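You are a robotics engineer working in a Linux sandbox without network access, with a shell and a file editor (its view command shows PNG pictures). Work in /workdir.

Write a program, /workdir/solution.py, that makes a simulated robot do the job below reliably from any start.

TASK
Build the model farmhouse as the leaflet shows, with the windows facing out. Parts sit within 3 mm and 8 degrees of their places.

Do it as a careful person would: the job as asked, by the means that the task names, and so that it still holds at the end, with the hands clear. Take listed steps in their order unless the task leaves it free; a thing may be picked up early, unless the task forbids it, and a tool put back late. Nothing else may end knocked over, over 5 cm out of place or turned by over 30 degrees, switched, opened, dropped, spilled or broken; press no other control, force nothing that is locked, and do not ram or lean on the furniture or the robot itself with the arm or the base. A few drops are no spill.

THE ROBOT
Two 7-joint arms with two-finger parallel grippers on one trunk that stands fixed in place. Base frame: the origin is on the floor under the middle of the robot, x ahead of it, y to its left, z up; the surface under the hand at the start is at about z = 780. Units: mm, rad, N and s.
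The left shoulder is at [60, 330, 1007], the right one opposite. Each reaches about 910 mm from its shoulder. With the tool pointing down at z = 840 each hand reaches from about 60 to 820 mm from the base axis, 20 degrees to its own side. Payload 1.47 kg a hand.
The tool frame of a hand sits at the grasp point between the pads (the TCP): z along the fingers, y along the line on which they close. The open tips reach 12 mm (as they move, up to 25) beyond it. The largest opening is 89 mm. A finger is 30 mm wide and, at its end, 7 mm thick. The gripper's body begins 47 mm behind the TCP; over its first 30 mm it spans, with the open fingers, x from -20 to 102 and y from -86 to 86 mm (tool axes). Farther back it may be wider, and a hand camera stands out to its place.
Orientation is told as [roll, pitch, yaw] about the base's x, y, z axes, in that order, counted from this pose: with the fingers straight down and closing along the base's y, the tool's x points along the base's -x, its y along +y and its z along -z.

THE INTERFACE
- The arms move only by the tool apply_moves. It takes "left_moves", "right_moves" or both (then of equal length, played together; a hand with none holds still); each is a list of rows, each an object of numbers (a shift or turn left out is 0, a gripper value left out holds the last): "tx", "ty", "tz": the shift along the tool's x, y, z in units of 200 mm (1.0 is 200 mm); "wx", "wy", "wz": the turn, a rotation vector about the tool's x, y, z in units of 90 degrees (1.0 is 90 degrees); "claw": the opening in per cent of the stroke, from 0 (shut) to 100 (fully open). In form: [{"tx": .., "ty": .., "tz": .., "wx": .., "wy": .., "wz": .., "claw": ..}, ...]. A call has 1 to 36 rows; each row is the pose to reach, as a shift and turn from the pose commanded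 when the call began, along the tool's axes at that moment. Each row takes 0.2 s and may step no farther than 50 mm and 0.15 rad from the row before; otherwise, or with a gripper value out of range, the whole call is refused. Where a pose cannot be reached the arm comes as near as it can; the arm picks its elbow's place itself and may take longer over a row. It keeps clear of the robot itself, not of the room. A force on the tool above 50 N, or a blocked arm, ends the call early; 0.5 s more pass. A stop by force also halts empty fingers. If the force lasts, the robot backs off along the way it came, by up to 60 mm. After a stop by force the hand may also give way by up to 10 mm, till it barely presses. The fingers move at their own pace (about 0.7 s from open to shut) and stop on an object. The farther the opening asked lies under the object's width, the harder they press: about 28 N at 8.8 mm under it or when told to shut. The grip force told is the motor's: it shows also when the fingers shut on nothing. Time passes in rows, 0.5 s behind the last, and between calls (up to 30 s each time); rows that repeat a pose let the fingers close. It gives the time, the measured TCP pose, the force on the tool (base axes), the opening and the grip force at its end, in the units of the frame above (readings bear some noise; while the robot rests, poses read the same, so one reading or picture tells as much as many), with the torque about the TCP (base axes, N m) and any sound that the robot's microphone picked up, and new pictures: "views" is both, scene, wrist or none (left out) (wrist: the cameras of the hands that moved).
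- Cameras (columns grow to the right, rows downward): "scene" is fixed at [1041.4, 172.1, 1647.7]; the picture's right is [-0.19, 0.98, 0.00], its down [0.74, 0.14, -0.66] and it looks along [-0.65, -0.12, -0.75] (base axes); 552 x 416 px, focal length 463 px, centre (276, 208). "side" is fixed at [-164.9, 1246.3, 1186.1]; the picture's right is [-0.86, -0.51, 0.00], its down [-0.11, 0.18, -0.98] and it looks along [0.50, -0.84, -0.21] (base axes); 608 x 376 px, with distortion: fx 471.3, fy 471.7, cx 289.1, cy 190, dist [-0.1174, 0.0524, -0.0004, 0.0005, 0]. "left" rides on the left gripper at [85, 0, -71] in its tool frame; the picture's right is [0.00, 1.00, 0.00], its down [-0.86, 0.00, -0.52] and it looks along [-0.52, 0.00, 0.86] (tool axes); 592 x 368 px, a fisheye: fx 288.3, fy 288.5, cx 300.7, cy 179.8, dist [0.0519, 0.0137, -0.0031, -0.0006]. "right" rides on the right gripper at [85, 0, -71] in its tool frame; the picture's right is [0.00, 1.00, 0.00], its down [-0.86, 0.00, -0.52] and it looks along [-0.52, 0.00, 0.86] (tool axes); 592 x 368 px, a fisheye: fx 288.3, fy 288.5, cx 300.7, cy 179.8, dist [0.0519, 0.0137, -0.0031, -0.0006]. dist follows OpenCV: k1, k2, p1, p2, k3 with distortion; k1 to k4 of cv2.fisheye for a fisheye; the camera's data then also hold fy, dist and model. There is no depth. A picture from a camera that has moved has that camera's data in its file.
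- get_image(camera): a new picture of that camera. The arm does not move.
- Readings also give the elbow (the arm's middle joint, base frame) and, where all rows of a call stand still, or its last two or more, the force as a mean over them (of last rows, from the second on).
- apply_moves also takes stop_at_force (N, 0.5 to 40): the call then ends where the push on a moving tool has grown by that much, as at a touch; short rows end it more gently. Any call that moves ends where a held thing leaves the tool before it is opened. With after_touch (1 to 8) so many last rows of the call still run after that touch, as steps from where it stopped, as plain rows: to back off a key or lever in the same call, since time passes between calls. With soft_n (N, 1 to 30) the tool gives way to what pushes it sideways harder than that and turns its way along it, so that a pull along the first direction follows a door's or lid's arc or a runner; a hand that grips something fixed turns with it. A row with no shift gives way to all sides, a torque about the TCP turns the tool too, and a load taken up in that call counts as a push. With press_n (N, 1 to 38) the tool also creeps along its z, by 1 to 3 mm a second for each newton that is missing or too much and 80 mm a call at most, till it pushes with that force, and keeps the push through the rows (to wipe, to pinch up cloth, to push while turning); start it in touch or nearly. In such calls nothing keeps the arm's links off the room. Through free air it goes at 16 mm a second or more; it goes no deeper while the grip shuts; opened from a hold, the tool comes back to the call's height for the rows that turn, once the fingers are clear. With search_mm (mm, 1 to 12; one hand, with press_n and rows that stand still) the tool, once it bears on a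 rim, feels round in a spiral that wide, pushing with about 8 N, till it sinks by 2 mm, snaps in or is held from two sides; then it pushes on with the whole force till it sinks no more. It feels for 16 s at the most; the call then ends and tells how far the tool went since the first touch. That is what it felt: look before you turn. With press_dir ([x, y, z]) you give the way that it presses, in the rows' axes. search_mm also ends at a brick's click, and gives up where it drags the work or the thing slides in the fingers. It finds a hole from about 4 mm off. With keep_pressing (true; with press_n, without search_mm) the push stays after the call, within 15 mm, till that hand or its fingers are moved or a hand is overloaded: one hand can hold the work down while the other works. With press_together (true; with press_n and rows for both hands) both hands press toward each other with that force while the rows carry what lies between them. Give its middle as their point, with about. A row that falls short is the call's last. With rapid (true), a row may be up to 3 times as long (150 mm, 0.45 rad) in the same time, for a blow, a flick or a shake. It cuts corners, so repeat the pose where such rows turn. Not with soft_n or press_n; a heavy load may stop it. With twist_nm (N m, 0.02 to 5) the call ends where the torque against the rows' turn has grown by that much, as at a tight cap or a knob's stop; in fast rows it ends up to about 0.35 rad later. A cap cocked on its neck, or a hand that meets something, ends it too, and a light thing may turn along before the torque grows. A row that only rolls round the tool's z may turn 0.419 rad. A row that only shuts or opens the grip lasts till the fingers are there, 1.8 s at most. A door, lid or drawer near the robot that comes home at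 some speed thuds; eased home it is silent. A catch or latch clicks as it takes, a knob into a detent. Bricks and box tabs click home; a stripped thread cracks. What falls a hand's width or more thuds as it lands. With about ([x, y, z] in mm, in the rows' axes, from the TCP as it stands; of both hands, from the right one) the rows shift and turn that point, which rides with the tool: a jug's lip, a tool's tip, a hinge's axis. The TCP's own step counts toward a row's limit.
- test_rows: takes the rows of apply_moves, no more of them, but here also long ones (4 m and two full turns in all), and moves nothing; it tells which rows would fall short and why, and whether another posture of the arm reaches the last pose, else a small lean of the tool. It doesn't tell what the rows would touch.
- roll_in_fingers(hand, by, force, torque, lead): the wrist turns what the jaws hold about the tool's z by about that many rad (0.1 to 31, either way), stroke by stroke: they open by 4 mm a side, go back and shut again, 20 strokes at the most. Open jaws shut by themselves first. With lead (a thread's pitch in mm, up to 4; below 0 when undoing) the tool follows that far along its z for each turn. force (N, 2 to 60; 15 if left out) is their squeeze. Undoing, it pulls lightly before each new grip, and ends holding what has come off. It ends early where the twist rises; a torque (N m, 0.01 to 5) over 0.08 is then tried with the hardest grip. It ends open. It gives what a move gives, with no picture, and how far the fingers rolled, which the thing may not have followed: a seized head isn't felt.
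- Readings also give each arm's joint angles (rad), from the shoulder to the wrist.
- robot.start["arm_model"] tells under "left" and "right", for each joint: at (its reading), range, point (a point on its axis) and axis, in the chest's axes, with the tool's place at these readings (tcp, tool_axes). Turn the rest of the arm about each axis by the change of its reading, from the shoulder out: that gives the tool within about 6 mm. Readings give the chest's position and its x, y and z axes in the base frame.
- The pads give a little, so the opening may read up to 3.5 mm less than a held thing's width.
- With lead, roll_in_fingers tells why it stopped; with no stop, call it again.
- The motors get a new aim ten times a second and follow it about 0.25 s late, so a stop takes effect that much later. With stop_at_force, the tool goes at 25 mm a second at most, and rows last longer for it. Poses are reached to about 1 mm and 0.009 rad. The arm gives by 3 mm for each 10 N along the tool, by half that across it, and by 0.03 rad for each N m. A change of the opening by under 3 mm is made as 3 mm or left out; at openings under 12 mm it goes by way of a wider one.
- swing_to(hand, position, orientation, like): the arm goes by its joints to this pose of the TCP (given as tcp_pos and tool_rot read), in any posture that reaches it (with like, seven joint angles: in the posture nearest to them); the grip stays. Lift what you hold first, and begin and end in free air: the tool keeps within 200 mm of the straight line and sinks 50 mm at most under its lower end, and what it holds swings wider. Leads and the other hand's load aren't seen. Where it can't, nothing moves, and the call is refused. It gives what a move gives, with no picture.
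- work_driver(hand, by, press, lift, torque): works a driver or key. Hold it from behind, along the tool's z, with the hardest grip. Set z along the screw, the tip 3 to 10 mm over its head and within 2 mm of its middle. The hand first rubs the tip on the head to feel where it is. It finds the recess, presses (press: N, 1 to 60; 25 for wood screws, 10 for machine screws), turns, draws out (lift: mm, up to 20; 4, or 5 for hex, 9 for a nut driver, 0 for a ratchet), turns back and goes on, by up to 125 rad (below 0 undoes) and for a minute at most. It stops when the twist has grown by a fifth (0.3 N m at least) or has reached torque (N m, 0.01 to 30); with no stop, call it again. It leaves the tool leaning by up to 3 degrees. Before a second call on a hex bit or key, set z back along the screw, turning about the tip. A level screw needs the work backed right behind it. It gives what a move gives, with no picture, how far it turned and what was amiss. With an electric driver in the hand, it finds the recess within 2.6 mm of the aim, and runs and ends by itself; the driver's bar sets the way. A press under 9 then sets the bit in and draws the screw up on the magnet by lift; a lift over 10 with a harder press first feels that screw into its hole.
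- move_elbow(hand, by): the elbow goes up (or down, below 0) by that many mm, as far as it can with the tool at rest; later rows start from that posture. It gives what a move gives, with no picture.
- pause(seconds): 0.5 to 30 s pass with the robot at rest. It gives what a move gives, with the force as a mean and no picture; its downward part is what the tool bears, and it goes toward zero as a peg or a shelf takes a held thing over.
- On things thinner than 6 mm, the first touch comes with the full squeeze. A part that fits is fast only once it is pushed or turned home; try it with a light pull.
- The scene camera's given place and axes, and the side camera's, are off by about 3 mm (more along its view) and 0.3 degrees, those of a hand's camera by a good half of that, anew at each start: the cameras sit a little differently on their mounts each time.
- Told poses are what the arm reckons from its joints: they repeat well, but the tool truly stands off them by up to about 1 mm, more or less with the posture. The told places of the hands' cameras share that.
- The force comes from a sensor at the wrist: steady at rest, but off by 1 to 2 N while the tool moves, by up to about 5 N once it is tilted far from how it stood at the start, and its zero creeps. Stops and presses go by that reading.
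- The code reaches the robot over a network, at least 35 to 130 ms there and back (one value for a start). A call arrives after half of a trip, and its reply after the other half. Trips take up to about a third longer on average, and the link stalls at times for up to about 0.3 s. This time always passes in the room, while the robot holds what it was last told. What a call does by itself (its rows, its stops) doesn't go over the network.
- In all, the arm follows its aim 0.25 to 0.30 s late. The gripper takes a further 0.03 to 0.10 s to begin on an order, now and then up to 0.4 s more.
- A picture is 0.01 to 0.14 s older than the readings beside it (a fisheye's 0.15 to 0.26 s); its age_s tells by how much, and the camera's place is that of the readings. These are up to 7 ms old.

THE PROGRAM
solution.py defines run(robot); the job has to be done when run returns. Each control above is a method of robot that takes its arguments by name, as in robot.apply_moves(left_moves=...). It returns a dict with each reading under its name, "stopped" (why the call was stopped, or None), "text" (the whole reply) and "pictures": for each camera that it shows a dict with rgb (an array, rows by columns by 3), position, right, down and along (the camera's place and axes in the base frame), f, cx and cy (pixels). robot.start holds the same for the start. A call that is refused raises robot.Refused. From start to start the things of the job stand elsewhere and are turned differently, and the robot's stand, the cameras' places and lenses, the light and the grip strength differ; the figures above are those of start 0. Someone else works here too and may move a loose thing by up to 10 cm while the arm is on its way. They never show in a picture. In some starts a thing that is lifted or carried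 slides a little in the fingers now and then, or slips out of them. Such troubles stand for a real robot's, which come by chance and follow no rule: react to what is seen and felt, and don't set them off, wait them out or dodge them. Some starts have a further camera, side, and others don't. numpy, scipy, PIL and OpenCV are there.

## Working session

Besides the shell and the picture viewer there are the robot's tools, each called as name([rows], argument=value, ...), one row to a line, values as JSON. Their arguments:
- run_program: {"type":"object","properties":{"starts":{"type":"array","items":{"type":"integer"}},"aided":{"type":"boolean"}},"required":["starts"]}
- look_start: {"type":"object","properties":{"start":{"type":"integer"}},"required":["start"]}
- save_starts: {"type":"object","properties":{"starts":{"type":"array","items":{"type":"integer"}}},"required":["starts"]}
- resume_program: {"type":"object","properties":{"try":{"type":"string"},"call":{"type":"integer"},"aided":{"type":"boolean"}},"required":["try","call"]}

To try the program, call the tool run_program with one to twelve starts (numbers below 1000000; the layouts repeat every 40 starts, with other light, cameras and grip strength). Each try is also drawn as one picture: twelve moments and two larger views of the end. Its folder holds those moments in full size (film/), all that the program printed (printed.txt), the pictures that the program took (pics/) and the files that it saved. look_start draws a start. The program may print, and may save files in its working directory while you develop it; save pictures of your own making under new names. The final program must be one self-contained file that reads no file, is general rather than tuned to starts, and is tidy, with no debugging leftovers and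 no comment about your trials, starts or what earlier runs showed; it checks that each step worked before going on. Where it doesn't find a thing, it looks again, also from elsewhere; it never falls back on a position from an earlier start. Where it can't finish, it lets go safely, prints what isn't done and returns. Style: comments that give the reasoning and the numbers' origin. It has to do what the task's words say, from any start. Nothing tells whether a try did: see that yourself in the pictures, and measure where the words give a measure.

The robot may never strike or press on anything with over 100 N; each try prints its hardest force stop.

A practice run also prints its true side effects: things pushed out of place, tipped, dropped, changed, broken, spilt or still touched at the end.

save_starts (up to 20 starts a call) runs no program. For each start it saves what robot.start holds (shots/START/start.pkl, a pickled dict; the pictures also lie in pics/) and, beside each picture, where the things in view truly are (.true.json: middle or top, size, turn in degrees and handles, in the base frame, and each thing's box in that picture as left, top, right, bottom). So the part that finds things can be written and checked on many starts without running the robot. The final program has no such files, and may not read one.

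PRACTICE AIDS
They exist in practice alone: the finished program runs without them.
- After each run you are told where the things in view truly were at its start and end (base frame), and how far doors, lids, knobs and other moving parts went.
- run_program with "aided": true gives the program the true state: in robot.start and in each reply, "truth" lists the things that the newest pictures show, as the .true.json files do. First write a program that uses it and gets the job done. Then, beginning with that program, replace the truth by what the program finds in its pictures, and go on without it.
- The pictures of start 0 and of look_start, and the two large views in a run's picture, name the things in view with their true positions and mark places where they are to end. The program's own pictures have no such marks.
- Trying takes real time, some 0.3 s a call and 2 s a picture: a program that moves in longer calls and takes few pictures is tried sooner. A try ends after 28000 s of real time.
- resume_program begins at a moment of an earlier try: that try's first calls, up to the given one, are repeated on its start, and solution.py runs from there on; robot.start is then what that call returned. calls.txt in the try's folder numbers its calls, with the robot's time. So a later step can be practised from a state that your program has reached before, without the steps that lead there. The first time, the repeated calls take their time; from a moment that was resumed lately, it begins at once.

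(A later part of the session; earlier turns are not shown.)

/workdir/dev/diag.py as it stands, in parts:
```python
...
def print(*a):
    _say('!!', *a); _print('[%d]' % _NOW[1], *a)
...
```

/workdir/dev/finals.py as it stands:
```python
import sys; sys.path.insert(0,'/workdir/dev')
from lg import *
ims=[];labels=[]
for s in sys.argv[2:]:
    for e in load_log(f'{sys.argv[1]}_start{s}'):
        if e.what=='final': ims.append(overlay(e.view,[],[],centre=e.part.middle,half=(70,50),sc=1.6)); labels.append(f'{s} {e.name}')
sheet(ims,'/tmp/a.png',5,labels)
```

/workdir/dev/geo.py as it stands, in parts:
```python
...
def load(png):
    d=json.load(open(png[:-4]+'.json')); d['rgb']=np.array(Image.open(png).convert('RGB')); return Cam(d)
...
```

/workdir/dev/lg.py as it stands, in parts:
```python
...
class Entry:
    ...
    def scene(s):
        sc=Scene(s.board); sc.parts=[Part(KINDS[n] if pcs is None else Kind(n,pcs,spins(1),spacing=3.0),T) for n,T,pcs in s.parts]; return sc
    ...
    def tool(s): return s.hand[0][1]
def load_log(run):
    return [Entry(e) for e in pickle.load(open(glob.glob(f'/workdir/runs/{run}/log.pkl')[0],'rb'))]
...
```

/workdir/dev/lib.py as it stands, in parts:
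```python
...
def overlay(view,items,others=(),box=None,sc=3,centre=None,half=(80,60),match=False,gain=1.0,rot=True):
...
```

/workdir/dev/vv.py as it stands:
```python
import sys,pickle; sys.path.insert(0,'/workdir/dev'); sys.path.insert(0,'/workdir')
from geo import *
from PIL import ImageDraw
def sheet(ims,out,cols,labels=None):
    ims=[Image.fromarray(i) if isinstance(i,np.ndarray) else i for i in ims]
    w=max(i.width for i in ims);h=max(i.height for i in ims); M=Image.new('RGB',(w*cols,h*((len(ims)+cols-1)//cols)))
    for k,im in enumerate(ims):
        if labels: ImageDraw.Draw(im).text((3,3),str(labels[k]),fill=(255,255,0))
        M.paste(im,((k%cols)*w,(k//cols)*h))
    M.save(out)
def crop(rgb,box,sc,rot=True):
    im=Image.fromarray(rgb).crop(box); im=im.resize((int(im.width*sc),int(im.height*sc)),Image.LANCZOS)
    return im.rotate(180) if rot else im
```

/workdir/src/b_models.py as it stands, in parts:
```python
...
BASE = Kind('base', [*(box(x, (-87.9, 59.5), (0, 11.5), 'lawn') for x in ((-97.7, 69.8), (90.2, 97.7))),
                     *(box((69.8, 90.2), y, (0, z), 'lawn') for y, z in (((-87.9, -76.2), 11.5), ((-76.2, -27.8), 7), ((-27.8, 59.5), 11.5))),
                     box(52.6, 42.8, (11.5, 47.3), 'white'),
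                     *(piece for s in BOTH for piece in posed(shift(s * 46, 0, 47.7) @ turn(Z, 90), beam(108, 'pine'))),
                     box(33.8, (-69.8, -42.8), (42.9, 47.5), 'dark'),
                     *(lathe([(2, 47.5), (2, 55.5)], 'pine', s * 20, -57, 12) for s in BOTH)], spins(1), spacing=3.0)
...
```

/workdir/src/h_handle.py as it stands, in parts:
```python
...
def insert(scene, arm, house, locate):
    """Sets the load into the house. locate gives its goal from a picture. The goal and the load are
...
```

```bash
cd /workdir; cat dev/diag.py; cat dev/t_lab.py; cat dev/labsum.sh; cat dev/summ.py; nproc; ls runs | tail -30
```

```text
# ---- practice diagnostics (never part of the final file) ----
import pickle, time, sys, traceback
_LOG = []; _PECKS = []; _T0 = time.time(); _NOW = [0.0, 0]
_F = open('diag.txt', 'w')
_print = print
def _say(*a): _print('[%4.0f|%3d]' % tuple(_NOW), *a, flush=True, file=_F)
def print(*a):
    _say('!!', *a); _print('[%d]' % _NOW[1], *a)
def _r(v, n=1): return ' '.join('%.*f' % (n, x) for x in np.ravel(v))
def _d(A, B):
    s = difference(A, B); return _r(s[:3]) + ' / ' + _r(np.degrees(s[3:]))
def _wrap(name, before=None, after=None, owner=None):
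    space = globals() if owner is None else None
    f = space[name] if space else getattr(owner, name)
    def g(*a, **k):
        c = before(*a, **k) if before else None
        r = f(*a, **k)
        if after: after(c, r, *a, **k)
        return r
    if space: space[name] = g
    else: setattr(owner, name, g)
_SC = [0]; _B = [None]; _GOAL = [None]
_wrap('agreement', after=lambda c, r, *a, **k: _SC.__setitem__(0, r))
_wrap('__init__', after=lambda c, r, self, robot: _B.__setitem__(0, self), owner=Builder)
_conf = confirm
def confirm(scene, part, view, *a):
    P = part.pose; _keep(view, 'confirm', part)
    try: _conf(scene, part, view, *a)
    finally: _say('  confirm', part.kind.name, '%.2f' % _SC[0], _d(part.pose @ shift(*part.kind.shape.middle), P @ shift(*part.kind.shape.middle)))
_sl = see_load
def see_load(arm):
    G = arm.grip; _keep(arm.view, 'load', arm.load)
    try: return _sl(arm)
    finally: _say('  load %.2f' % agreement(arm.load.kind.shape, arm.load.pose, [arm.view], []), _d(arm.grip @ shift(*arm.load.kind.shape.middle), G @ shift(*arm.load.kind.shape.middle)), 'gap', arm.gap)
def _before_track(self, parent, view):
    _keep(view, 'track', self.house); return self.house.pose, self.house.pose @ self.places[parent]
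_wrap('track', before=_before_track, after=lambda c, r, self, parent, view: _say('  track %.2f' % _SC[0], _d(self.house.pose, c[0]), *(() if parent is BASE else ('parent', _d(r, self.house.pose @ self.places[parent])))), owner=Builder)
def _keep(view, what, part):
    scene = _B[0].scene
    _LOG.append(dict(call=_NOW[1], what=what, pic=view._pic, pose=view.pose, cast=view.cast, hand=[(view._gap, T) for _, T in view.blockers], board=scene.board, step=20 - len(_B[0].wanted),
                     parts=[(p.kind.name, p.pose, p.kind.shape.pieces if p.kind.name in ('house', 'hand') else None) for p in scene.parts], index=scene.parts.index(part) if part in scene.parts else None,
                     lost=[(p.kind.name, p.pose, p.kind.shape.pieces if p.kind.name == 'house' else None) for p in scene.lost]))
def _after_read(c, r, self, reply):
    if self.view:
        p = reply['pictures'][self.name]; self.view._gap = self.gap
        self.view._pic = {**{k: p[k] for k in ('f', 'fy', 'cx', 'cy', 'dist')}, 'rgb': cv2.imencode('.png', np.asarray(p['rgb']))[1]}
_wrap('read', after=_after_read, owner=Arm)
_wrap('release_gap', before=lambda scene, arm, goal: _GOAL.__setitem__(0, goal))
_IN = [False]
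_ins = insert
def insert(*a):
    _IN[0] = True
    try: return _ins(*a)
    finally: _IN[0] = False
def _after_lower(c, r, arm, T, *a):
    if _IN[0]:
        aim = _GOAL[0] @ inv(arm.grip); off = difference(arm.pose, aim)
        _PECKS.append(dict(kind=arm.load.kind.name, step=20 - len(_B[0].wanted), arm=arm.name, height=r, aim=aim, pose=arm.pose, goal=_GOAL[0], house=_B[0].house.pose, text=_LAST[0], force=arm.force))
        _say('  peck %.1f' % r, 'tool-xy', _r(off[:2] @ np.array([unit(aim[:2, 0]), unit(aim[:2, 1])]).T), 'yaw', _r(np.degrees(off[5])), (_LAST[0] or '-')[11:17])
    else: _say('  lower %.1f' % r, 'off', _d(arm.pose, raised(T, r)), 'F', _r(arm.force), (_LAST[0] or '-')[:17])
_wrap('lower', after=_after_lower)
def _plan(p):
    T = p.part.pose @ p.tool @ p.lean; U = p.goal @ p.tool
    return '%s %s at %s cost %.1f gap %.0f tilt %.0f/%.0f lean %.0f tip %s -> %s' % (p.arm.name, p.part.kind.name, _r(p.part.middle, 0), p.cost, p.gap, angle_of(-T[2, 2]), angle_of(-U[2, 2]), apart(p.lean, UPRIGHT)[1], _r(apply(p.tool, [0, 0, tip_of(p.width)]), 0), _r(p.goal[:3, 3], 0))
_wrap('grasp', before=lambda scene, plan, *a: _say('GRASP', _plan(plan), 'real %.0f' % (time.time() - _T0)))
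_wrap('find', before=lambda self, views, *a, **k: [_keep(v, 'find', None) for v in views], after=lambda c, r, self, views, *a, **k: _say('FIND', len(views), 'views; missing', [k.name for k in self.missing()]), owner=Builder)
_wrap('fit_in', after=lambda c, r, self, plan, parent, place: _say('PLACED', plan.part.kind.name, 'seen off by', _d(inv(self.house.pose) @ plan.part.kind.twin_near(plan.part.pose, self.house.pose @ self.places[plan.part.kind]), self.places[plan.part.kind]), 'house', _r(self.house.pose[:3, 3]), _r(heading(self.house.pose[:3, 0]))), owner=Builder)
_wrap('hand_over', before=lambda self, part: _say('HANDOVER?', part.kind.name), owner=Builder)
_wrap('ease', before=lambda self, part, goals: _say('EASE', part.kind.name, _r(part.middle, 0), 'up', _r(part.pose[2, :3], 2)), owner=Builder)
_cs = is_seated
def is_seated(scene, part, goal, view):
    _keep(view, 'seat', part); _LOG[-1]['goal'] = goal
    r = _cs(scene, part, goal, view)
    c = part.kind.shape.corners; d = apply(part.pose, c) - apply(goal, c)
    _say('  seat' if r else '!! seat', part.kind.name, '%.2f' % agreement(part.kind.shape, part.pose, [view], scene.solids(part)), 'max %.1f z %.1f..%.1f' % (np.linalg.norm(d, axis=1).max(), d[:, 2].min(), d[:, 2].max()), 'slant %.0f' % angle_of(unit(view.eye - part.middle)[2]))
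    return r
_dt = detect
def detect(scene, layers, kind, wanted, last, fallen):
    t = time.process_time(); r = _dt(scene, layers, kind, wanted, last, fallen)
    if last: _say('DETECT', kind.name, 'cpu %.0f' % (time.process_time() - t), *['%.2f at %s up %s' % (refine(kind, T, layers.views, scene.solids())[0], _r(apply(T, kind.shape.middle), 0), _r(T[2, :3], 2)) for T in r])
    return r
import os
_START = int(os.getcwd().split('start')[-1]) if 'start' in os.getcwd() else -1
_fr = feel_rim
def feel_rim(arm, T, inward):
    _IN[0] = False
    try: U = _fr(arm, T, inward)
    finally: _IN[0] = True
    _say('  rim %.1f' % (U[2, 3] - T[2, 3])); return U
_wrap('straighten', before=lambda arm, T: (arm.pose, _NOW[1]), after=lambda c, r, arm, T: _say('  straight', _NOW[1] - c[1], _d(c[0], T), '->', _d(arm.pose, T), 'F', _r(arm.force)))
_DROP = set(range(20)) if _START >= 1000 else set()
_RNG = np.random.default_rng(max(_START, 0))
_fi = Builder.fit_in
def _fit_in(self, plan, parent, place):
    step = 20 - len(self.wanted); arm = plan.arm
    if step in _DROP and _RNG.random() < 0.5:
        _DROP.remove(step)
        poses = self.scene.route(arm, stand_off(arm, plan.goal @ inv(arm.grip)), arm.gap)
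        if poses is not None:
            arm.follow(poses[:max(1, int(len(poses) * _RNG.uniform(0.4, 1.05)))])
            _say('!! FORCED DROP', plan.part.kind.name, _r(plan.part.middle, 0), 'house', _r(self.house.middle, 0))
            arm.set_gap(arm.width + 6); arm.set_gap(arm.width - 6)
            raise Trouble('dropped')
    return _fi(self, plan, parent, place)
Builder.fit_in = _fit_in
_LAST = [None]
_run = run
def run(robot):
    for name in ('apply_moves', 'test_rows', 'swing_to', 'pause', 'move_elbow'):
        def g(_f=getattr(robot, name), _n=name, **k):
            r = _f(**k); _NOW[1] += 1
            if 'time_s' in r: _NOW[0] = r['time_s']
            if _n == 'apply_moves':
                _LAST[0] = r['stopped']
                if r['stopped'] and 'stop_at_force' not in k: _say('  STOPPED', r['stopped'])
            if _n == 'test_rows' and 'every row is in reach' not in r['text']: _say('  test_rows:', r['text'][:230].replace('\n', ' '))
            return r
        setattr(robot, name, g)
    try: _run(robot)
    except Exception:
        _say('CRASH', traceback.format_exc()); raise
    finally:
        _say('END real %.0f cpu %.0f' % (time.time() - _T0, time.process_time())); pickle.dump(_LOG, open('log.pkl', 'wb')); pickle.dump(_PECKS, open('pecks.pkl', 'wb'))
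_wrap('drag', before=lambda scene, part, arm, T, way: _say('DRAG', part.kind.name, _r(part.middle, 0), arm.name, 'by', _r(way, 0), 'tilt %.0f' % angle_of(-T[2, 2])))
_wrap('swing', before=lambda self, goal: self.swivel, after=lambda c, r, self, goal: _say('  swing', self.name, '%.0f -> %.0f' % (c, self.swivel), _d(self.pose, goal)), owner=Arm)

# drop lab: tumble each small part, then stand it up again
def _build(self):
    self.begin(); self.search(); scene = self.scene
    rng = np.random.default_rng(_START)
    kinds = [TURRET, SPIRE, TROUGH, BALCONY, SPIRE, TROUGH, BALCONY]
    for kind in kinds:
        if scene.lost: self.search()
        if not [p for p in scene.parts if p.kind is kind]: continue
        part = [p for p in scene.parts if p.kind is kind][0]
        try:
            spot = self.spots(part, UPRIGHT, 1)[0]
            tilts = [shift(z=rng.uniform(50, 110)) @ about(apply(P, kind.shape.middle), turn(np.array([np.cos(a), np.sin(a), 0]), 60)) @ P
                     for P in both_ways(part, spot)[:4] for a in rng.uniform(0, 6.3, 6)]
            plan = self.best_plan([part], np.array(tilts))
            if not plan: _say('!! LAB no plan', kind.name); continue
            self.take(plan); go(scene, plan.arm, plan.goal @ plan.tool)
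            _say('!! LAB DROP', kind.name, _r(part.middle, 0))
            plan.arm.set_gap(plan.width + 8); plan.arm.load = None; scene.lose(part)
            self.back_off()
        except Trouble as t: print(t); self.back_off()
        if kind in (TROUGH, BALCONY): goals = self.goals(*[s for s in STEPS if s[0] is kind][0])
        else: goals = self.house.pose @ shift(0, 0, 150) @ kind.twins
        for n in range(8):
            try:
                for arm in self.arms:
                    if arm.load: scene.lose(self.put_down(arm))
                if scene.lost or not [p for p in scene.parts if p.kind is kind]: self.search()
                part = [p for p in scene.parts if p.kind is kind]
                if not part: _say('!! LAB not found', kind.name); break
                part = part[0]
                if kind.is_upright(part.pose) and self.best_plan([part], goals):
                    v = self.view_from(part.middle + [-70, 0, 140], part.middle[None])
                    confirm(scene, part, v[0]); _LOG[-1]['what'] = 'final'
                    _say('!! LAB OK', kind.name, n, _r(part.middle, 0)); break
                if not self.ease(part, goals): _say('!! LAB stuck', kind.name); break
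            except Trouble as t: print(t); self.back_off()
Builder.build = _build
r=$1; shift
for s in $@; do echo == $s; grep "LAB\|DETECT\|HANDOVER\|DRAG\|!!\|GRASP\|CRASH" runs/${r}_start$s/diag.txt | sed -E 's/ real [0-9]+//; s/ gap [0-9]+//; s/ tip .* ->/ ->/; s/ lean 0//; s/ cpu [0-9]+//; s/-?0\.00/0/g; s/1\.00/1/g' | cut -c7-120 | awk '/LAB DROP/{p=1;next} p||/no plan/{print} /LAB OK/{p=0}'; done; rm -f /tmp/a.png; python dev/finals.py $r $@
import sys,glob,re
# summ.py RUN [starts]: one line per run + anomalies
for d in sorted(glob.glob(f'/workdir/runs/{sys.argv[1]}_start*'),key=lambda d:int(d.split('start')[1])):
    s=d.split('start')[1]
    if len(sys.argv)>2 and s not in sys.argv[2:]: continue
    L=open(d+'/diag.txt').read().splitlines(); out=[]; pecks=[]; notes=[]; g=0; seats=[]
    for l in L:
        b=l[l.find(']')+2:].strip()
        if b.startswith('peck'): pecks.append(float(b.split()[1]))
        elif b.startswith('GRASP'): g+=1
        elif b.startswith('PLACED'):
            out.append(b.split()[1][:2]+('%.1f'%pecks[-1] if pecks else '')+('x%d'%len(pecks) if len(pecks)>1 else '')+('g%d'%g if g>1 else '')); pecks=[]; g=0
        elif b.startswith(('!!','STOPPED','CRASH','EASE','END','DETECT')) or b.startswith('FIND') and not b.endswith('[]'): notes.append(l[:150])
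        elif b.startswith('seat'):
            v=b.split(); m=float(v[v.index('max')+1]); seats.append(m)
            if m>2.3: notes.append(l)
        elif b.startswith('load'):
            v=[abs(float(x)) for x in re.findall(r'-?\d+\.\d+',b)]
            if max(v[1:4])>2.5 or max(v[4:7])>2.5 or v[0]<0.25: notes.append(l)
    print(f'== {s}: {len(out)} placed:',' '.join(out))
    for l in (notes if len(notes)<int(__import__('os').environ.get('N',14)) else notes[:10]+['...']+notes[-3:]): print('   ',l)
2
014_start13
014_start15
014_start16
015_start1
015_start19
015_start2
015_start20
016_start0
016_start1
016_start13
016_start2
017_start1015
017_start1016
017_start24
017_start3
017_start4
017_start5
017_start6
017_start7
018_start5
019_start6
020_start6
021_start15
021_start16
021_start3
021_start4
022_start15
022_start16
022_start3
022_start4
```

```bash
cd /workdir; grep -v test_rows runs/022_start15/diag.txt | awk -F'[|\\]]' '$2>=300 && $2<=470' | cut -c1-170
```

```text
[ 846|303]   confirm trough 0.52 0.3 0.1 0.1 / -0.3 0.5 0.3
[ 846|303] !! LAB OK trough 2 307 -150 799
[ 846|303] GRASP right balcony at 374 -222 799 cost 6.0 gap 80 tilt 30/37 lean 0 tip 0 9 9 -> 287 -4 863 real 1218
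[ 851|305]   confirm balcony 0.54 0.4 0.6 0.8 / -0.1 0.2 0.1
[ 856|307]   lower -0.2 off -1.0 0.2 -0.0 / -0.2 0.3 -0.1 F 0.1 -0.2 -0.2 -
[ 863|311] !! LAB DROP balcony 279 0 868
[ 888|324] DETECT balcony cpu 16 0.52 at 284 -15 799 up 0.00 -0.00 1.00
[ 888|324] FIND 5 views; missing []
[ 917|328]   confirm balcony 0.55 -0.5 0.2 1.8 / 0.5 0.5 0.1
[ 917|328] !! LAB OK balcony 0 283 -15 801
[ 917|328] !! LAB no plan spire
[ 917|328] GRASP right trough at 307 -150 799 cost 4.7 gap 54 tilt 31/30 lean 0 tip 5 0 7 -> 301 117 879 real 1306
[ 942|402]   swing right -155 -> -13 -0.1 0.1 0.1 / 0.1 -0.1 0.0
[ 949|406]   confirm trough 0.43 2.1 0.3 -0.1 / -0.1 -0.3 0.2
[ 954|408]   lower 3.5 off -0.7 0.7 0.0 / -0.0 -0.3 0.2 F 0.5 0.0 0.1 stopped in row 14
[ 960|412] !! LAB DROP trough 297 120 883
[ 976|431] !! the right arm cannot get out of the way
[ 996|435]   swing right -175 -> -9 0.0 0.2 -0.1 / -0.2 0.1 -0.2
[1024|446] DETECT trough cpu 3 0.65 at 292 123 798 up 1.00 0.00 0.00
[1024|446] FIND 5 views; missing []
[1024|446] EASE trough 292 123 798 up 1.00 0.00 0.00
[1037|448] GRASP right trough at 292 123 798 cost 5.4 gap 54 tilt 30/34 lean 0 tip -0 0 7 -> 398 -209 793 real 1476
[1044|450]   confirm trough 0.47 -1.2 0.1 0.9 / 0.5 1.2 -0.6
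[1048|452]   lower -0.3 off -0.5 0.2 0.0 / -0.2 -0.1 0.2 F -0.5 0.2 -0.7 -
[1056|456]   load 0.57 -0.8 0.1 1.5 / -0.1 0.0 0.1 gap 45.9
[1060|458]   lower -1.5 off -0.3 -0.4 -0.0 / -0.1 0.1 0.2 F 0.4 -0.3 0.4 stopped in row 14
[1066|462]   confirm trough 0.61 -0.0 0.1 1.1 / -1.4 -0.8 0.2
[1068|464]   confirm trough 0.50 0.2 0.1 -0.2 / 0.2 -0.2 -0.4
[1068|464] !! LAB OK trough 2 398 -210 798
[1074|467]   swing right -52 -> -8 -0.2 0.1 -0.7 / 0.1 -0.1 0.0
[1074|467] GRASP left balcony at 283 -15 801 cost 6.2 gap 80 tilt 30/36 lean 0 tip -0 -6 8 -> 271 -4 882 real 1512
[1081|469]   confirm balcony 0.31 0.7 -0.1 0.0 / -0.1 0.1 -0.2
```

```bash
cd /workdir; ls runs/022_start15 runs/022_start15/film | head -40; grep -n "" runs/022_start15/calls.txt | sed -n '322,335p;398,438p' | cut -c1-200; tail -30 runs/022_start15/printed.txt | cut -c1-200
```

```text
runs/022_start15:
calls.txt
diag.txt
film
film.png
log.pkl
pecks.pkl
pics
printed.txt
solution.py

runs/022_start15/film:
00_0s.png
01_26s.png
02_83s.png
03_110s.png
04_146s.png
05_188s.png
06_311s.png
07_418s.png
08_554s.png
09_716s.png
10_954s.png
11_1162s.png
322:322 886.0 s apply_moves
323:323 886.2 s test_rows
324:324 888.2 s apply_moves
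325:325 905.5 s test_rows
326:326 909.3 s apply_moves
327:327 909.5 s test_rows
328:328 917.3 s apply_moves
329:329 919.0 s test_rows
330:330 919.2 s test_rows
331:331 919.3 s test_rows
332:332 919.4 s test_rows
333:333 919.6 s test_rows
334:334 919.8 s test_rows
335:335 919.9 s test_rows
398:398 931.9 s test_rows
399:399 932.1 s test_rows
400:400 932.2 s test_rows
401:401 935.5 s apply_moves
402:402 941.7 s swing_to
403:403 941.8 s test_rows
404:404 942.9 s apply_moves
405:405 943.0 s test_rows
406:406 948.9 s apply_moves
407:407 950.1 s apply_moves
408:408 953.6 s apply_moves
409:409 955.3 s apply_moves
410:410 956.8 s apply_moves
411:411 956.9 s test_rows
412:412 960.2 s apply_moves
413:413 961.4 s apply_moves
414:414 961.7 s test_rows
415:415 961.9 s test_rows
416:416 962.1 s test_rows
417:417 962.4 s test_rows
418:418 962.6 s test_rows
419:419 962.8 s test_rows
420:420 963.0 s test_rows
421:421 963.3 s test_rows
422:422 963.5 s test_rows
423:423 963.7 s test_rows
424:424 964.0 s test_rows
425:425 964.2 s test_rows
426:426 964.4 s test_rows
427:427 964.7 s test_rows
428:428 965.0 s test_rows
429:429 965.2 s test_rows
430:430 974.1 s apply_moves
431:431 976.5 s apply_moves
432:432 976.7 s test_rows
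433:433 984.6 s apply_moves
434:434 990.0 s apply_moves
435:435 996.5 s swing_to
436:436 996.7 s test_rows
437:437 1005.3 s apply_moves
438:438 1007.0 s apply_moves
[220] the fingers missed the spire
[262] something lies where the trough was to be set down
[431] the right arm cannot get out of the way
```

```bash
cd /workdir; python - <<'E'
import pickle,numpy as np
L=pickle.load(open('runs/022_start15/log.pkl','rb'))
last=None
for e in L:
    h=[p for p in e['parts'] if p[0] in('base','house')]
    if h:
        v=tuple(np.round(h[0][1][:3,3]))
        if v!=last: print(e['call'],e['what'],v); last=v
E
grep test_rows runs/022_start15/diag.txt | awk -F'[|\\]]' '$2>=325 && $2<=435' | sed -E 's/[0-9]+(\.[0-9]+)?/N/g' | cut -c1-260 | sort | uniq -c | sort -rn | head
```

```text
30 confirm (np.float64(415.0), np.float64(0.0), np.float64(789.0))
      5 [ N|N]   test_rows: right hand would fall short: row N, N, N, N, N, N, N, N, N, N, N, N, N (row N: the arm would meet the robot's body; short by N mm and N rad; another posture of the arm reaches the last pose)
      5 [ N|N]   test_rows: right hand would fall short: row N, N, N, N, N, N, N, N, N, N, N, N (row N: the arm would meet the robot's body; short by N mm and N rad; another posture of the arm reaches the last pose)
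      4 [ N|N]   test_rows: right hand would fall short: row N, N, N, N, N, N, N, N, N, N, N (row N: the arm would meet the robot's body; short by N mm and N rad; another posture of the arm reaches the last pose)
      3 [ N|N]   test_rows: right hand would fall short: row N, N, N, N, N, N, N, N, N, N, N, N, N, N, N, N (row N: joint N, N at its end (N is at the shoulder); short by N mm and N rad; another posture of the arm reaches the last pose)
      3 [ N|N]   test_rows: right hand would fall short: row N, N, N, N, N, N, N, N, N, N, N, N, N, N, N (row N: joint N, N at its end (N is at the shoulder); short by N mm and N rad; another posture of the arm reaches the last pose)
      3 [ N|N]   test_rows: right hand would fall short: row N, N, N, N, N, N, N, N (row N: joint N, N at its end (N is at the shoulder); short by N mm and N rad; another posture of the arm reaches the last pose)
      2 [ N|N]   test_rows: right hand would fall short: row N, N, N, N, N, N, N, N, N, N, N, N, N, N, N, N, N, N, N, N, N, N, N, N, N, N, N, N, N (row N: the arm would meet the robot's body; short by N mm and N rad; another p
      2 [ N|N]   test_rows: right hand would fall short: row N, N, N, N, N, N, N, N, N, N, N, N, N, N, N, N, N, N, N, N, N, N, N, N, N, N (row N: joint N, N at its end (N is at the shoulder); short by N mm and N rad; another posture o
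      2 [ N|N]   test_rows: right hand would fall short: row N, N, N, N, N, N, N, N, N, N, N, N, N, N, N, N, N, N, N, N, N, N, N, N, N, N (row N: joint N, N at its end (N is at the shoulder); short by N mm and N rad; another posture 
      2 [ N|N]   test_rows: right hand would fall short: row N, N, N, N, N, N, N, N, N, N, N, N, N, N, N, N, N, N, N, N, N, N, N, N, N, N (row N: joint N, N at its end (N is at the shoulder); short by N mm and N rad; another po
```

```bash
cd /workdir; rm -f /tmp/a.png; python - <<'E'
from PIL import Image
import glob
fs=sorted(glob.glob('runs/022_start15/film/*.png'))
ims=[Image.open(fs[k]) for k in (5,8,9,10,11)]
print([i.size for i in ims])
w,h=ims[0].size
o=Image.new('RGB',(w*3,h*2))
for k,i in enumerate(ims): o.paste(i,((k%3)*w,(k//3)*h))
o.save('/tmp/a.png')
E
```

```text
[(640, 400), (640, 400), (640, 400), (640, 400), (640, 400)]
```

View /tmp/a.png

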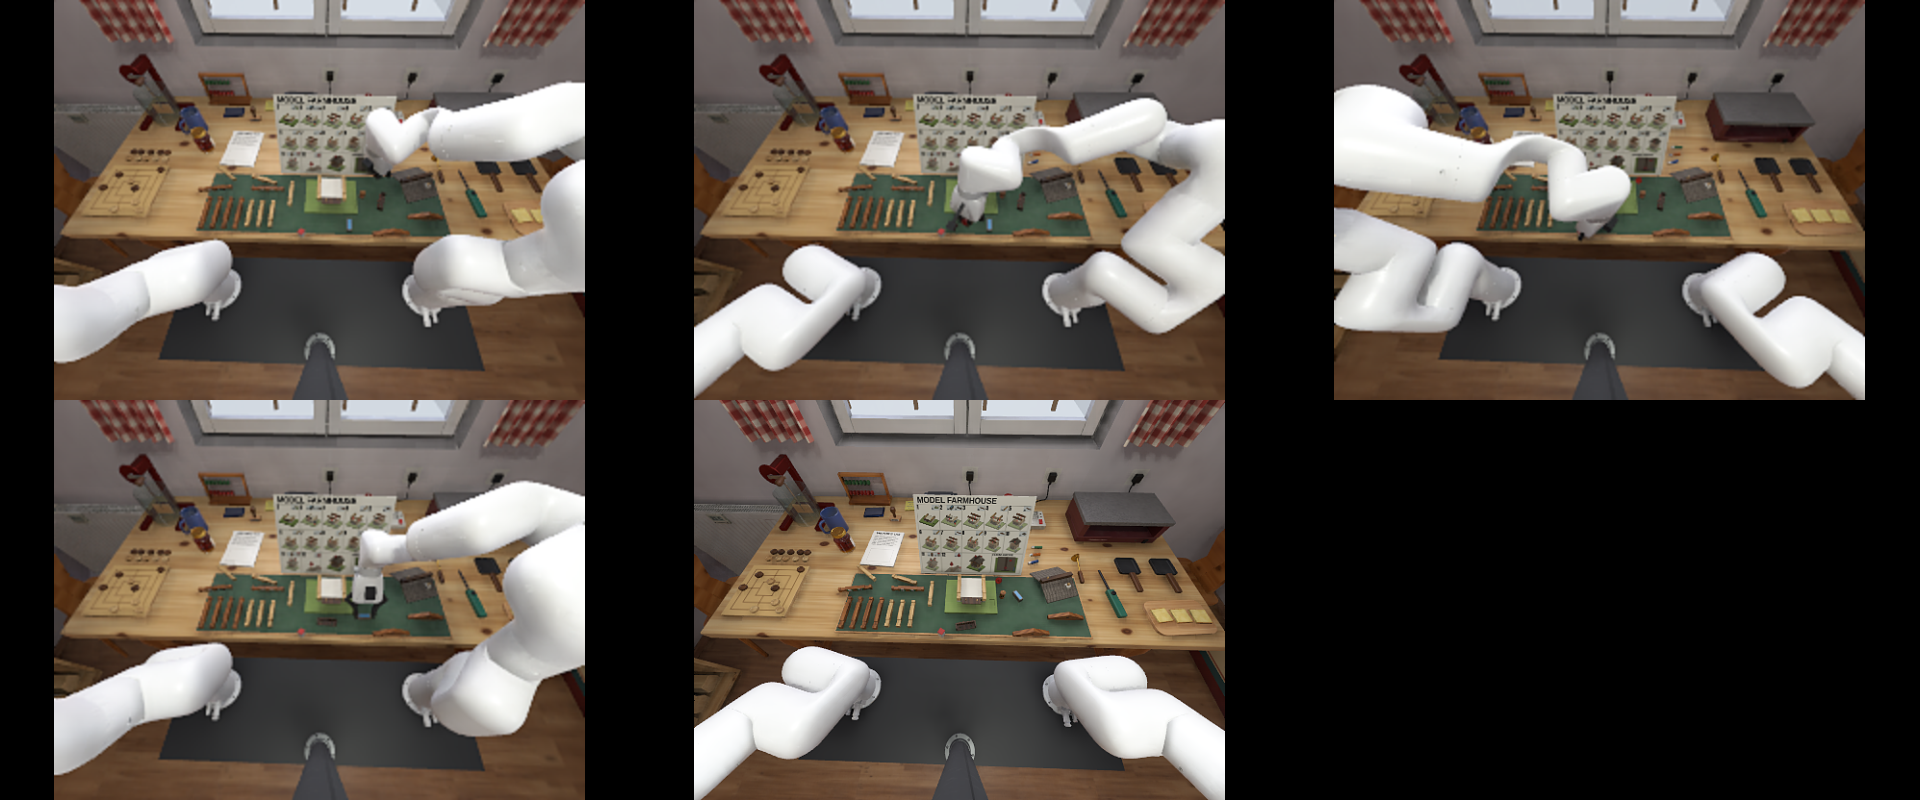

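```bash
cd /workdir; rm -f /tmp/a.png; python - <<'E'
from PIL import Image
import glob
fs=sorted(glob.glob('runs/022_start15/film/*.png'))
ims=[Image.open(fs[k]).crop((200,120,460,260)).resize((520,280)) for k in (0,1,2,3,4,5)]
w,h=ims[0].size
o=Image.new('RGB',(w*3,h*2))
for k,i in enumerate(ims): o.paste(i,((k%3)*w,(k//3)*h))
o.save('/tmp/a.png')
E
grep -v test_rows runs/022_start15/diag.txt | head -24 | cut -c1-150
```

```text
[  48| 28] FIND 12 views; missing []
[  48| 28] GRASP left turret at 285 0 811 cost 4.4 gap 28 tilt 30/30 lean 0 tip 5 3 7 -> 264 -10 877 real 97
[  81| 30]   confirm turret 0.45 -0.1 -0.6 -0.8 / 0.1 -0.3 0.5
[  86| 32]   lower 0.1 off -0.2 0.1 0.0 / 0.3 -0.3 0.0 F -0.1 0.0 0.1 -
[  93| 36] !! LAB DROP turret 279 1 887
[ 128| 51] DETECT turret cpu 2 0.46 at 293 4 798 up 0.00 1.00 0.00
[ 128| 51] FIND 5 views; missing []
[ 128| 51] EASE turret 293 4 798 up 0.00 1.00 0.00
[ 128| 51] GRASP left turret at 293 4 798 cost 5.5 gap 28 tilt 15/58 lean 0 tip -0 -4 15 -> 399 -149 792 real 163
[ 134| 53]   confirm turret 0.45 -0.6 -0.5 -0.1 / 0.4 -0.8 0.2
[ 139| 55]   lower -0.1 off -0.1 0.4 0.0 / -0.4 -0.0 0.3 F 0.3 -0.2 0.2 -
[ 146| 59]   load 0.34 0.5 -0.0 -0.9 / 0.0 1.5 0.0 gap 20.0
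[ 152| 61]   lower -0.8 off 0.6 -0.3 0.0 / 0.1 0.1 0.0 F 0.2 -0.4 0.7 stopped in row 14
[ 157| 65]   confirm turret 0.51 -0.1 -0.1 0.3 / 0.2 0.1 0.0
[ 173| 73]   swing left 131 -> -15 -0.1 -0.1 -0.5 / -0.1 -0.1 0.1
[ 178| 75]   confirm turret 0.36 0.0 -0.5 -0.2 / -0.5 -0.8 -0.4
[ 178| 75] !! LAB OK turret 1 399 -150 809
[ 178| 75] GRASP right spire at 465 -204 806 cost 6.9 gap 33 tilt 15/45 lean 0 tip 0 -0 4 -> 264 -1 887 real 213
[ 180| 77]   confirm spire 0.59 0.2 -0.2 1.1 / 0.1 0.0 0.3
[ 185| 79]   lower 1.0 off 0.3 0.6 0.0 / -0.2 0.2 0.4 F -0.2 -0.2 -0.4 -
[ 192| 83] !! LAB DROP spire 278 1 896
[ 205| 91]   swing right -36 -> -16 -0.2 -0.2 -0.1 / 0.1 -0.0 0.2
[ 227|113] DETECT spire cpu 2 0.71 at 293 -5 797 up 0.00 0.92 -0.39
[ 227|113] FIND 5 views; missing []
```

View /tmp/a.png

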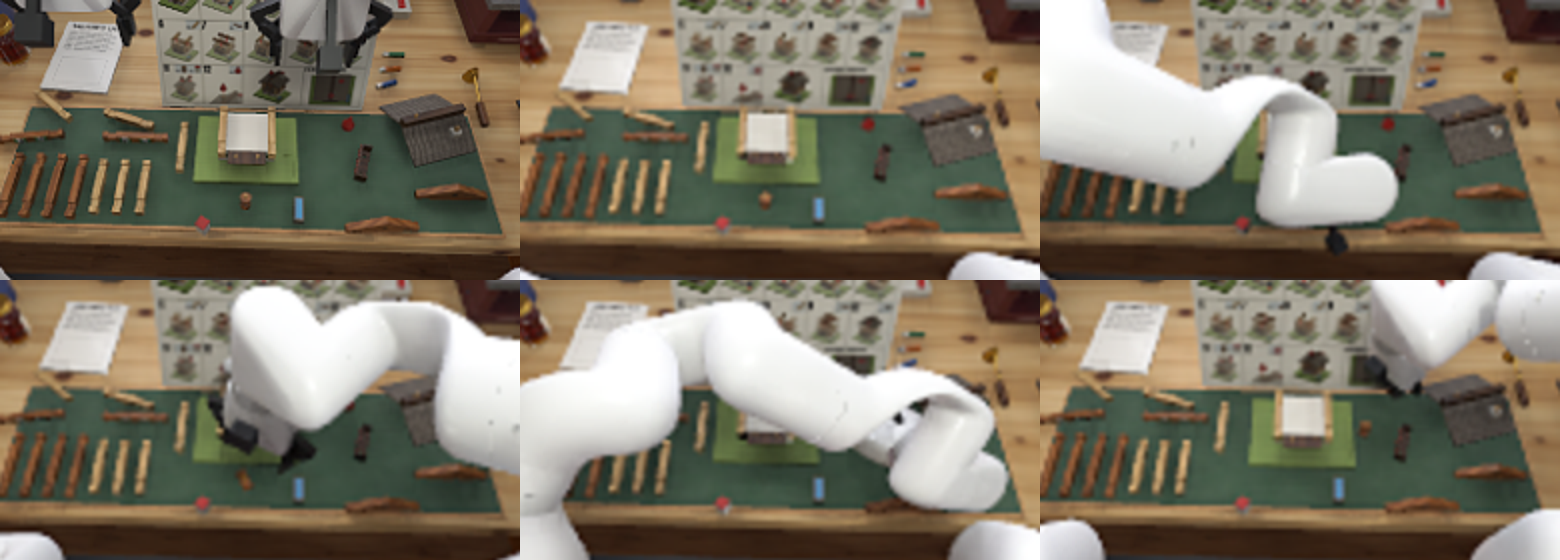

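```bash
cd /workdir; for r in 014_start15 017_start1015; do echo $r; grep "PLACED" runs/$r/diag.txt | sed -E 's/seen off.*house/house/' | awk '{print}' | cut -c1-80 | sed -n '1,4p;$p'; grep "!!" runs/$r/diag.txt | head -8 | cut -c1-120; done; sed -n '52,78p' runs/022_start15/calls.txt; awk -F'[|\\]]' '$2>=52 && $2<=78' runs/022_start15/diag.txt | cut -c1-250; ls runs/022_start15/pics | sed -n '18,34p'
```

```text
014_start15
[ 114| 46] PLACED trough house 415.2 -0.6 789.0 -90.0
[ 141| 60] PLACED balcony house 416.0 0.1 789.7 -89.9
[ 173| 76] PLACED long beam house 414.8 0.4 789.3 -90.3
[ 204| 92] PLACED long beam house 416.0 -0.5 790.0 -89.8
[ 697|339] PLACED spire house 413.6 0.7 789.4 -89.9
017_start1015
[  87| 36] !! FORCED DROP trough 333 -84 854 house 402 -0 818
[  90| 38] !! dropped
[ 503|213] !! Not done: the trough could not be set in. Still to be set in: trough, balcony, long beam, long beam, short
52 132.0 s test_rows
53 134.2 s apply_moves
54 135.5 s apply_moves
55 138.7 s apply_moves
56 140.5 s apply_moves
57 142.0 s apply_moves
58 142.1 s test_rows
59 146.3 s apply_moves
60 148.2 s apply_moves
61 151.6 s apply_moves
62 152.8 s apply_moves
63 154.3 s apply_moves
64 155.4 s apply_moves
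65 156.9 s apply_moves
66 157.1 s test_rows
67 157.3 s test_rows
68 157.5 s test_rows
69 157.6 s test_rows
70 157.8 s test_rows
71 167.3 s apply_moves
72 168.1 s apply_moves
73 173.2 s swing_to
74 173.4 s test_rows
75 177.8 s apply_moves
76 178.1 s test_rows
77 180.3 s apply_moves
78 181.5 s apply_moves
[ 134| 53]   confirm turret 0.45 -0.6 -0.5 -0.1 / 0.4 -0.8 0.2
[ 139| 55]   lower -0.1 off -0.1 0.4 0.0 / -0.4 -0.0 0.3 F 0.3 -0.2 0.2 -
[ 146| 59]   load 0.34 0.5 -0.0 -0.9 / 0.0 1.5 0.0 gap 20.0
[ 152| 61]   lower -0.8 off 0.6 -0.3 0.0 / 0.1 0.1 0.0 F 0.2 -0.4 0.7 stopped in row 14
[ 157| 65]   confirm turret 0.51 -0.1 -0.1 0.3 / 0.2 0.1 0.0
[ 157| 66]   test_rows: left hand would fall short: row 34 (row 34: the arm would meet the robot's body; short by 21.0 mm and 0.105 rad; another posture of the arm reaches the last pose)
[ 157| 67]   test_rows: left hand would fall short: row 34, 35 (row 34: the arm would meet the robot's body; short by 24.0 mm and 0.122 rad; another posture of the arm reaches the last pose)
[ 157| 68]   test_rows: left hand would fall short: row 34, 35, 36 (row 34: the arm would meet the robot's body; short by 24.0 mm and 0.122 rad; another posture of the arm reaches the last pose)
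[ 157| 69]   test_rows: left hand would fall short: row 34, 36 (row 34: the arm would meet the robot's body; short by 13.0 mm and 0.07 rad; another posture of the arm reaches the last pose)
[ 173| 73]   swing left 131 -> -15 -0.1 -0.1 -0.5 / -0.1 -0.1 0.1
[ 178| 75]   confirm turret 0.36 0.0 -0.5 -0.2 / -0.5 -0.8 -0.4
[ 178| 75] !! LAB OK turret 1 399 -150 809
[ 178| 75] GRASP right spire at 465 -204 806 cost 6.9 gap 33 tilt 15/45 lean 0 tip 0 -0 4 -> 264 -1 887 real 213
[ 180| 77]   confirm spire 0.59 0.2 -0.2 1.1 / 0.1 0.0 0.3
015_right.png
017_right.json
017_right.png
022_left.json
022_left.png
025_left.json
025_left.png
027_left.json
027_left.png
030_left.json
030_left.png
032_left.json
032_left.png
034_left.json
034_left.png
038_left.json
038_left.png
```

```bash
cd /workdir; cat dev/lg.py dev/lib.py; cat dev/toffer.py | head -30
```

```text
import sys; sys.path.insert(0,'/workdir/dev')
from lib import *
KINDS={k.name:k for k in KIT+[WINDOW]}
class Entry:
    def __init__(s,e):
        s.__dict__.update(e); s.e=e
    def view(s):
        p=dict(s.pic); p['rgb']=cv2.imdecode(p['rgb'],1)
        return View(p,s.pose,[(hand_in_view(round(g)),T) for g,T in s.hand],s.cast)
    def scene(s):
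        sc=Scene(s.board); sc.parts=[Part(KINDS[n] if pcs is None else Kind(n,pcs,spins(1),spacing=3.0),T) for n,T,pcs in s.parts]; return sc
    @property
    def part(s): return s.scene.parts[s.index]
    @property
    def name(s): return s.parts[s.index][0] if s.index is not None else None
    @property
    def tool(s): return s.hand[0][1]
def load_log(run):
    return [Entry(e) for e in pickle.load(open(glob.glob(f'/workdir/runs/{run}/log.pkl')[0],'rb'))]
if __name__=='__main__':
    # lg.py run call[,call..] [half] [scale]
    L=load_log(sys.argv[1]); half=int(sys.argv[3]) if len(sys.argv)>3 else 110; sc=float(sys.argv[4]) if len(sys.argv)>4 else 2; ims=[]; labels=[]
    for c in map(int,sys.argv[2].split(',')):
        e=[e for e in L if e.call==c][0]; v=e.view
        if half: ims.append(overlay(v,[(e.part.kind.shape,e.part.pose)] if len(sys.argv)>5 else [],e.scene.solids(e.part),centre=e.part.middle,half=(half,half),sc=sc))
        else: ims.append(Image.fromarray(v.rgb).rotate(180))
        labels.append(f'{c} {e.what} {e.name}')
    sheet(ims,'/tmp/a.png',min(len(ims),max(1,1400//ims[0].width)),labels)
import sys,glob,pickle,time
sys.path[:0]=['/workdir/src','/workdir/dev']
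for _f in sorted(glob.glob('/workdir/src/[a-z]_*.py')): exec(compile(open(_f).read(),_f,'exec'))
KIT = [BASE, ROOF, GABLE, GABLE, *[LONG] * 6, *[SHORT] * 6, BALCONY, TROUGH, CHIMNEY, TURRET, SPIRE]
from PIL import Image, ImageDraw
from vv import sheet
def overlay(view,items,others=(),box=None,sc=3,centre=None,half=(80,60),match=False,gain=1.0,rot=True):
    if box is None:
        if centre is None: centre=apply(items[0][1],items[0][0].middle)
        c=view.project(np.array(centre,float)); box=(int(c[0]-half[0]),int(c[1]-half[1]),int(c[0]-half[0])+2*half[0],int(c[1]-half[1])+2*half[1])
    im=Image.fromarray(np.clip(view.rgb*float(gain),0,255).astype(np.uint8)).crop(box); im=im.resize((int(im.width*sc),int(im.height*sc)),Image.BICUBIC); d=ImageDraw.Draw(im)
    for k,(sh,T) in enumerate(items):
        vis=visible_edges(sh,T,view,[o for j,o in enumerate(items) if j!=k]+list(others))
        if len(vis[0])==0: continue
        px=(view.project(apply(T,sh.edge[vis[0]]))+.5-box[:2])*sc
        for (u,v),o in zip(px,vis[1]):
            col=(0,255,255) if o else (255,0,255)
            d.rectangle([u-.5,v-.5,u+.5,v+.5],fill=col) if sc>=2 else d.point([u,v],fill=col)
    return im.rotate(180) if rot else im
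import sys; sys.path.insert(0,'/workdir/dev')
from lg import *
def arms_of(s):
    class R: start=pickle.load(open(f'/workdir/shots/{s}/start.pkl','rb'))
    return [Arm(R,h) for h in('left','right')]
def builder_of(s,e):
    class R: start=pickle.load(open(f'/workdir/shots/{s}/start.pkl','rb'))
    b=Builder(R); b.scene=e.scene; b.house=[p for p in b.scene.parts if p.kind.name in('house','base')][0]; return b
if __name__=='__main__':
  for s,call in ((1,0),(2,0)):
    L=load_log(f'015_start{s}'); e=[e for e in L if e.what=='seat'][-1]; b=builder_of(s,e); sc=b.scene
    part=[p for p in sc.parts if not p.kind.is_upright(p.pose)][0]
    goals=b.spot_poses(part,UPRIGHT,4); print(s,part.kind.name,len(goals))
    for giver in b.arms:
        taker=giver.other
        ps=list(itertools.islice(pickups(sc,giver,part),16)); print(giver.name,len(ps))
        for spin in spins(2):
            tool = shift(400, 0, 1000) @ turn(X, -45 * giver.side) @ spin @ DOWN
            print('  z',tool[:3,2].round(2),'x',tool[:3,0].round(2),'strain',giver.strain(tool),[np.round(v) for v in giver.posture(tool)[:3]],'room',sc.room(giver,tool,25,sc.obstacles(part)))
        for p in ps[:6]: print('   ',round(p.cost,2),p.tool[:3,3].round(),p.tool[:3,2].round(2),p.tool[:3,1].round(2))
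```

```bash
cd /workdir; rm -f /tmp/a.png; cat > /tmp/t1.py <<'E'
import sys; sys.path.insert(0,'/workdir/dev')
from lg import *
L=load_log('022_start15'); ims=[];labs=[]
for c in (53,59,65,75,77):
    e=[e for e in L if e.call==c][0]; h=[p for p in e.scene.parts if p.kind is BASE][0]
    ims.append(overlay(e.view,[(BASE.shape,h.pose)],[],box=(0,0,592,368),sc=1)); labs.append(str(c)); print(c,e.tool[:3,3].round(),e.tool[:3,2].round(2),e.tool[:3,0].round(2))
sheet(ims,'/tmp/a.png',3,labs)
E
python /tmp/t1.py
```

```text
53 [294.   4. 869.] [-0.23 -0.12 -0.97] [ 0.86  0.44 -0.26]
59 [ 387. -156.  868.] [ 0.73  0.42 -0.53] [0.46 0.26 0.85]
65 [ 389. -156.  868.] [ 0.72  0.41 -0.56] [0.48 0.28 0.83]
75 [328. -64. 878.] [-0.  0. -1.] [ 0. -1. -0.]
77 [ 461. -200.  869.] [ 0.16 -0.21 -0.96] [ 0.56 -0.78  0.26]
```

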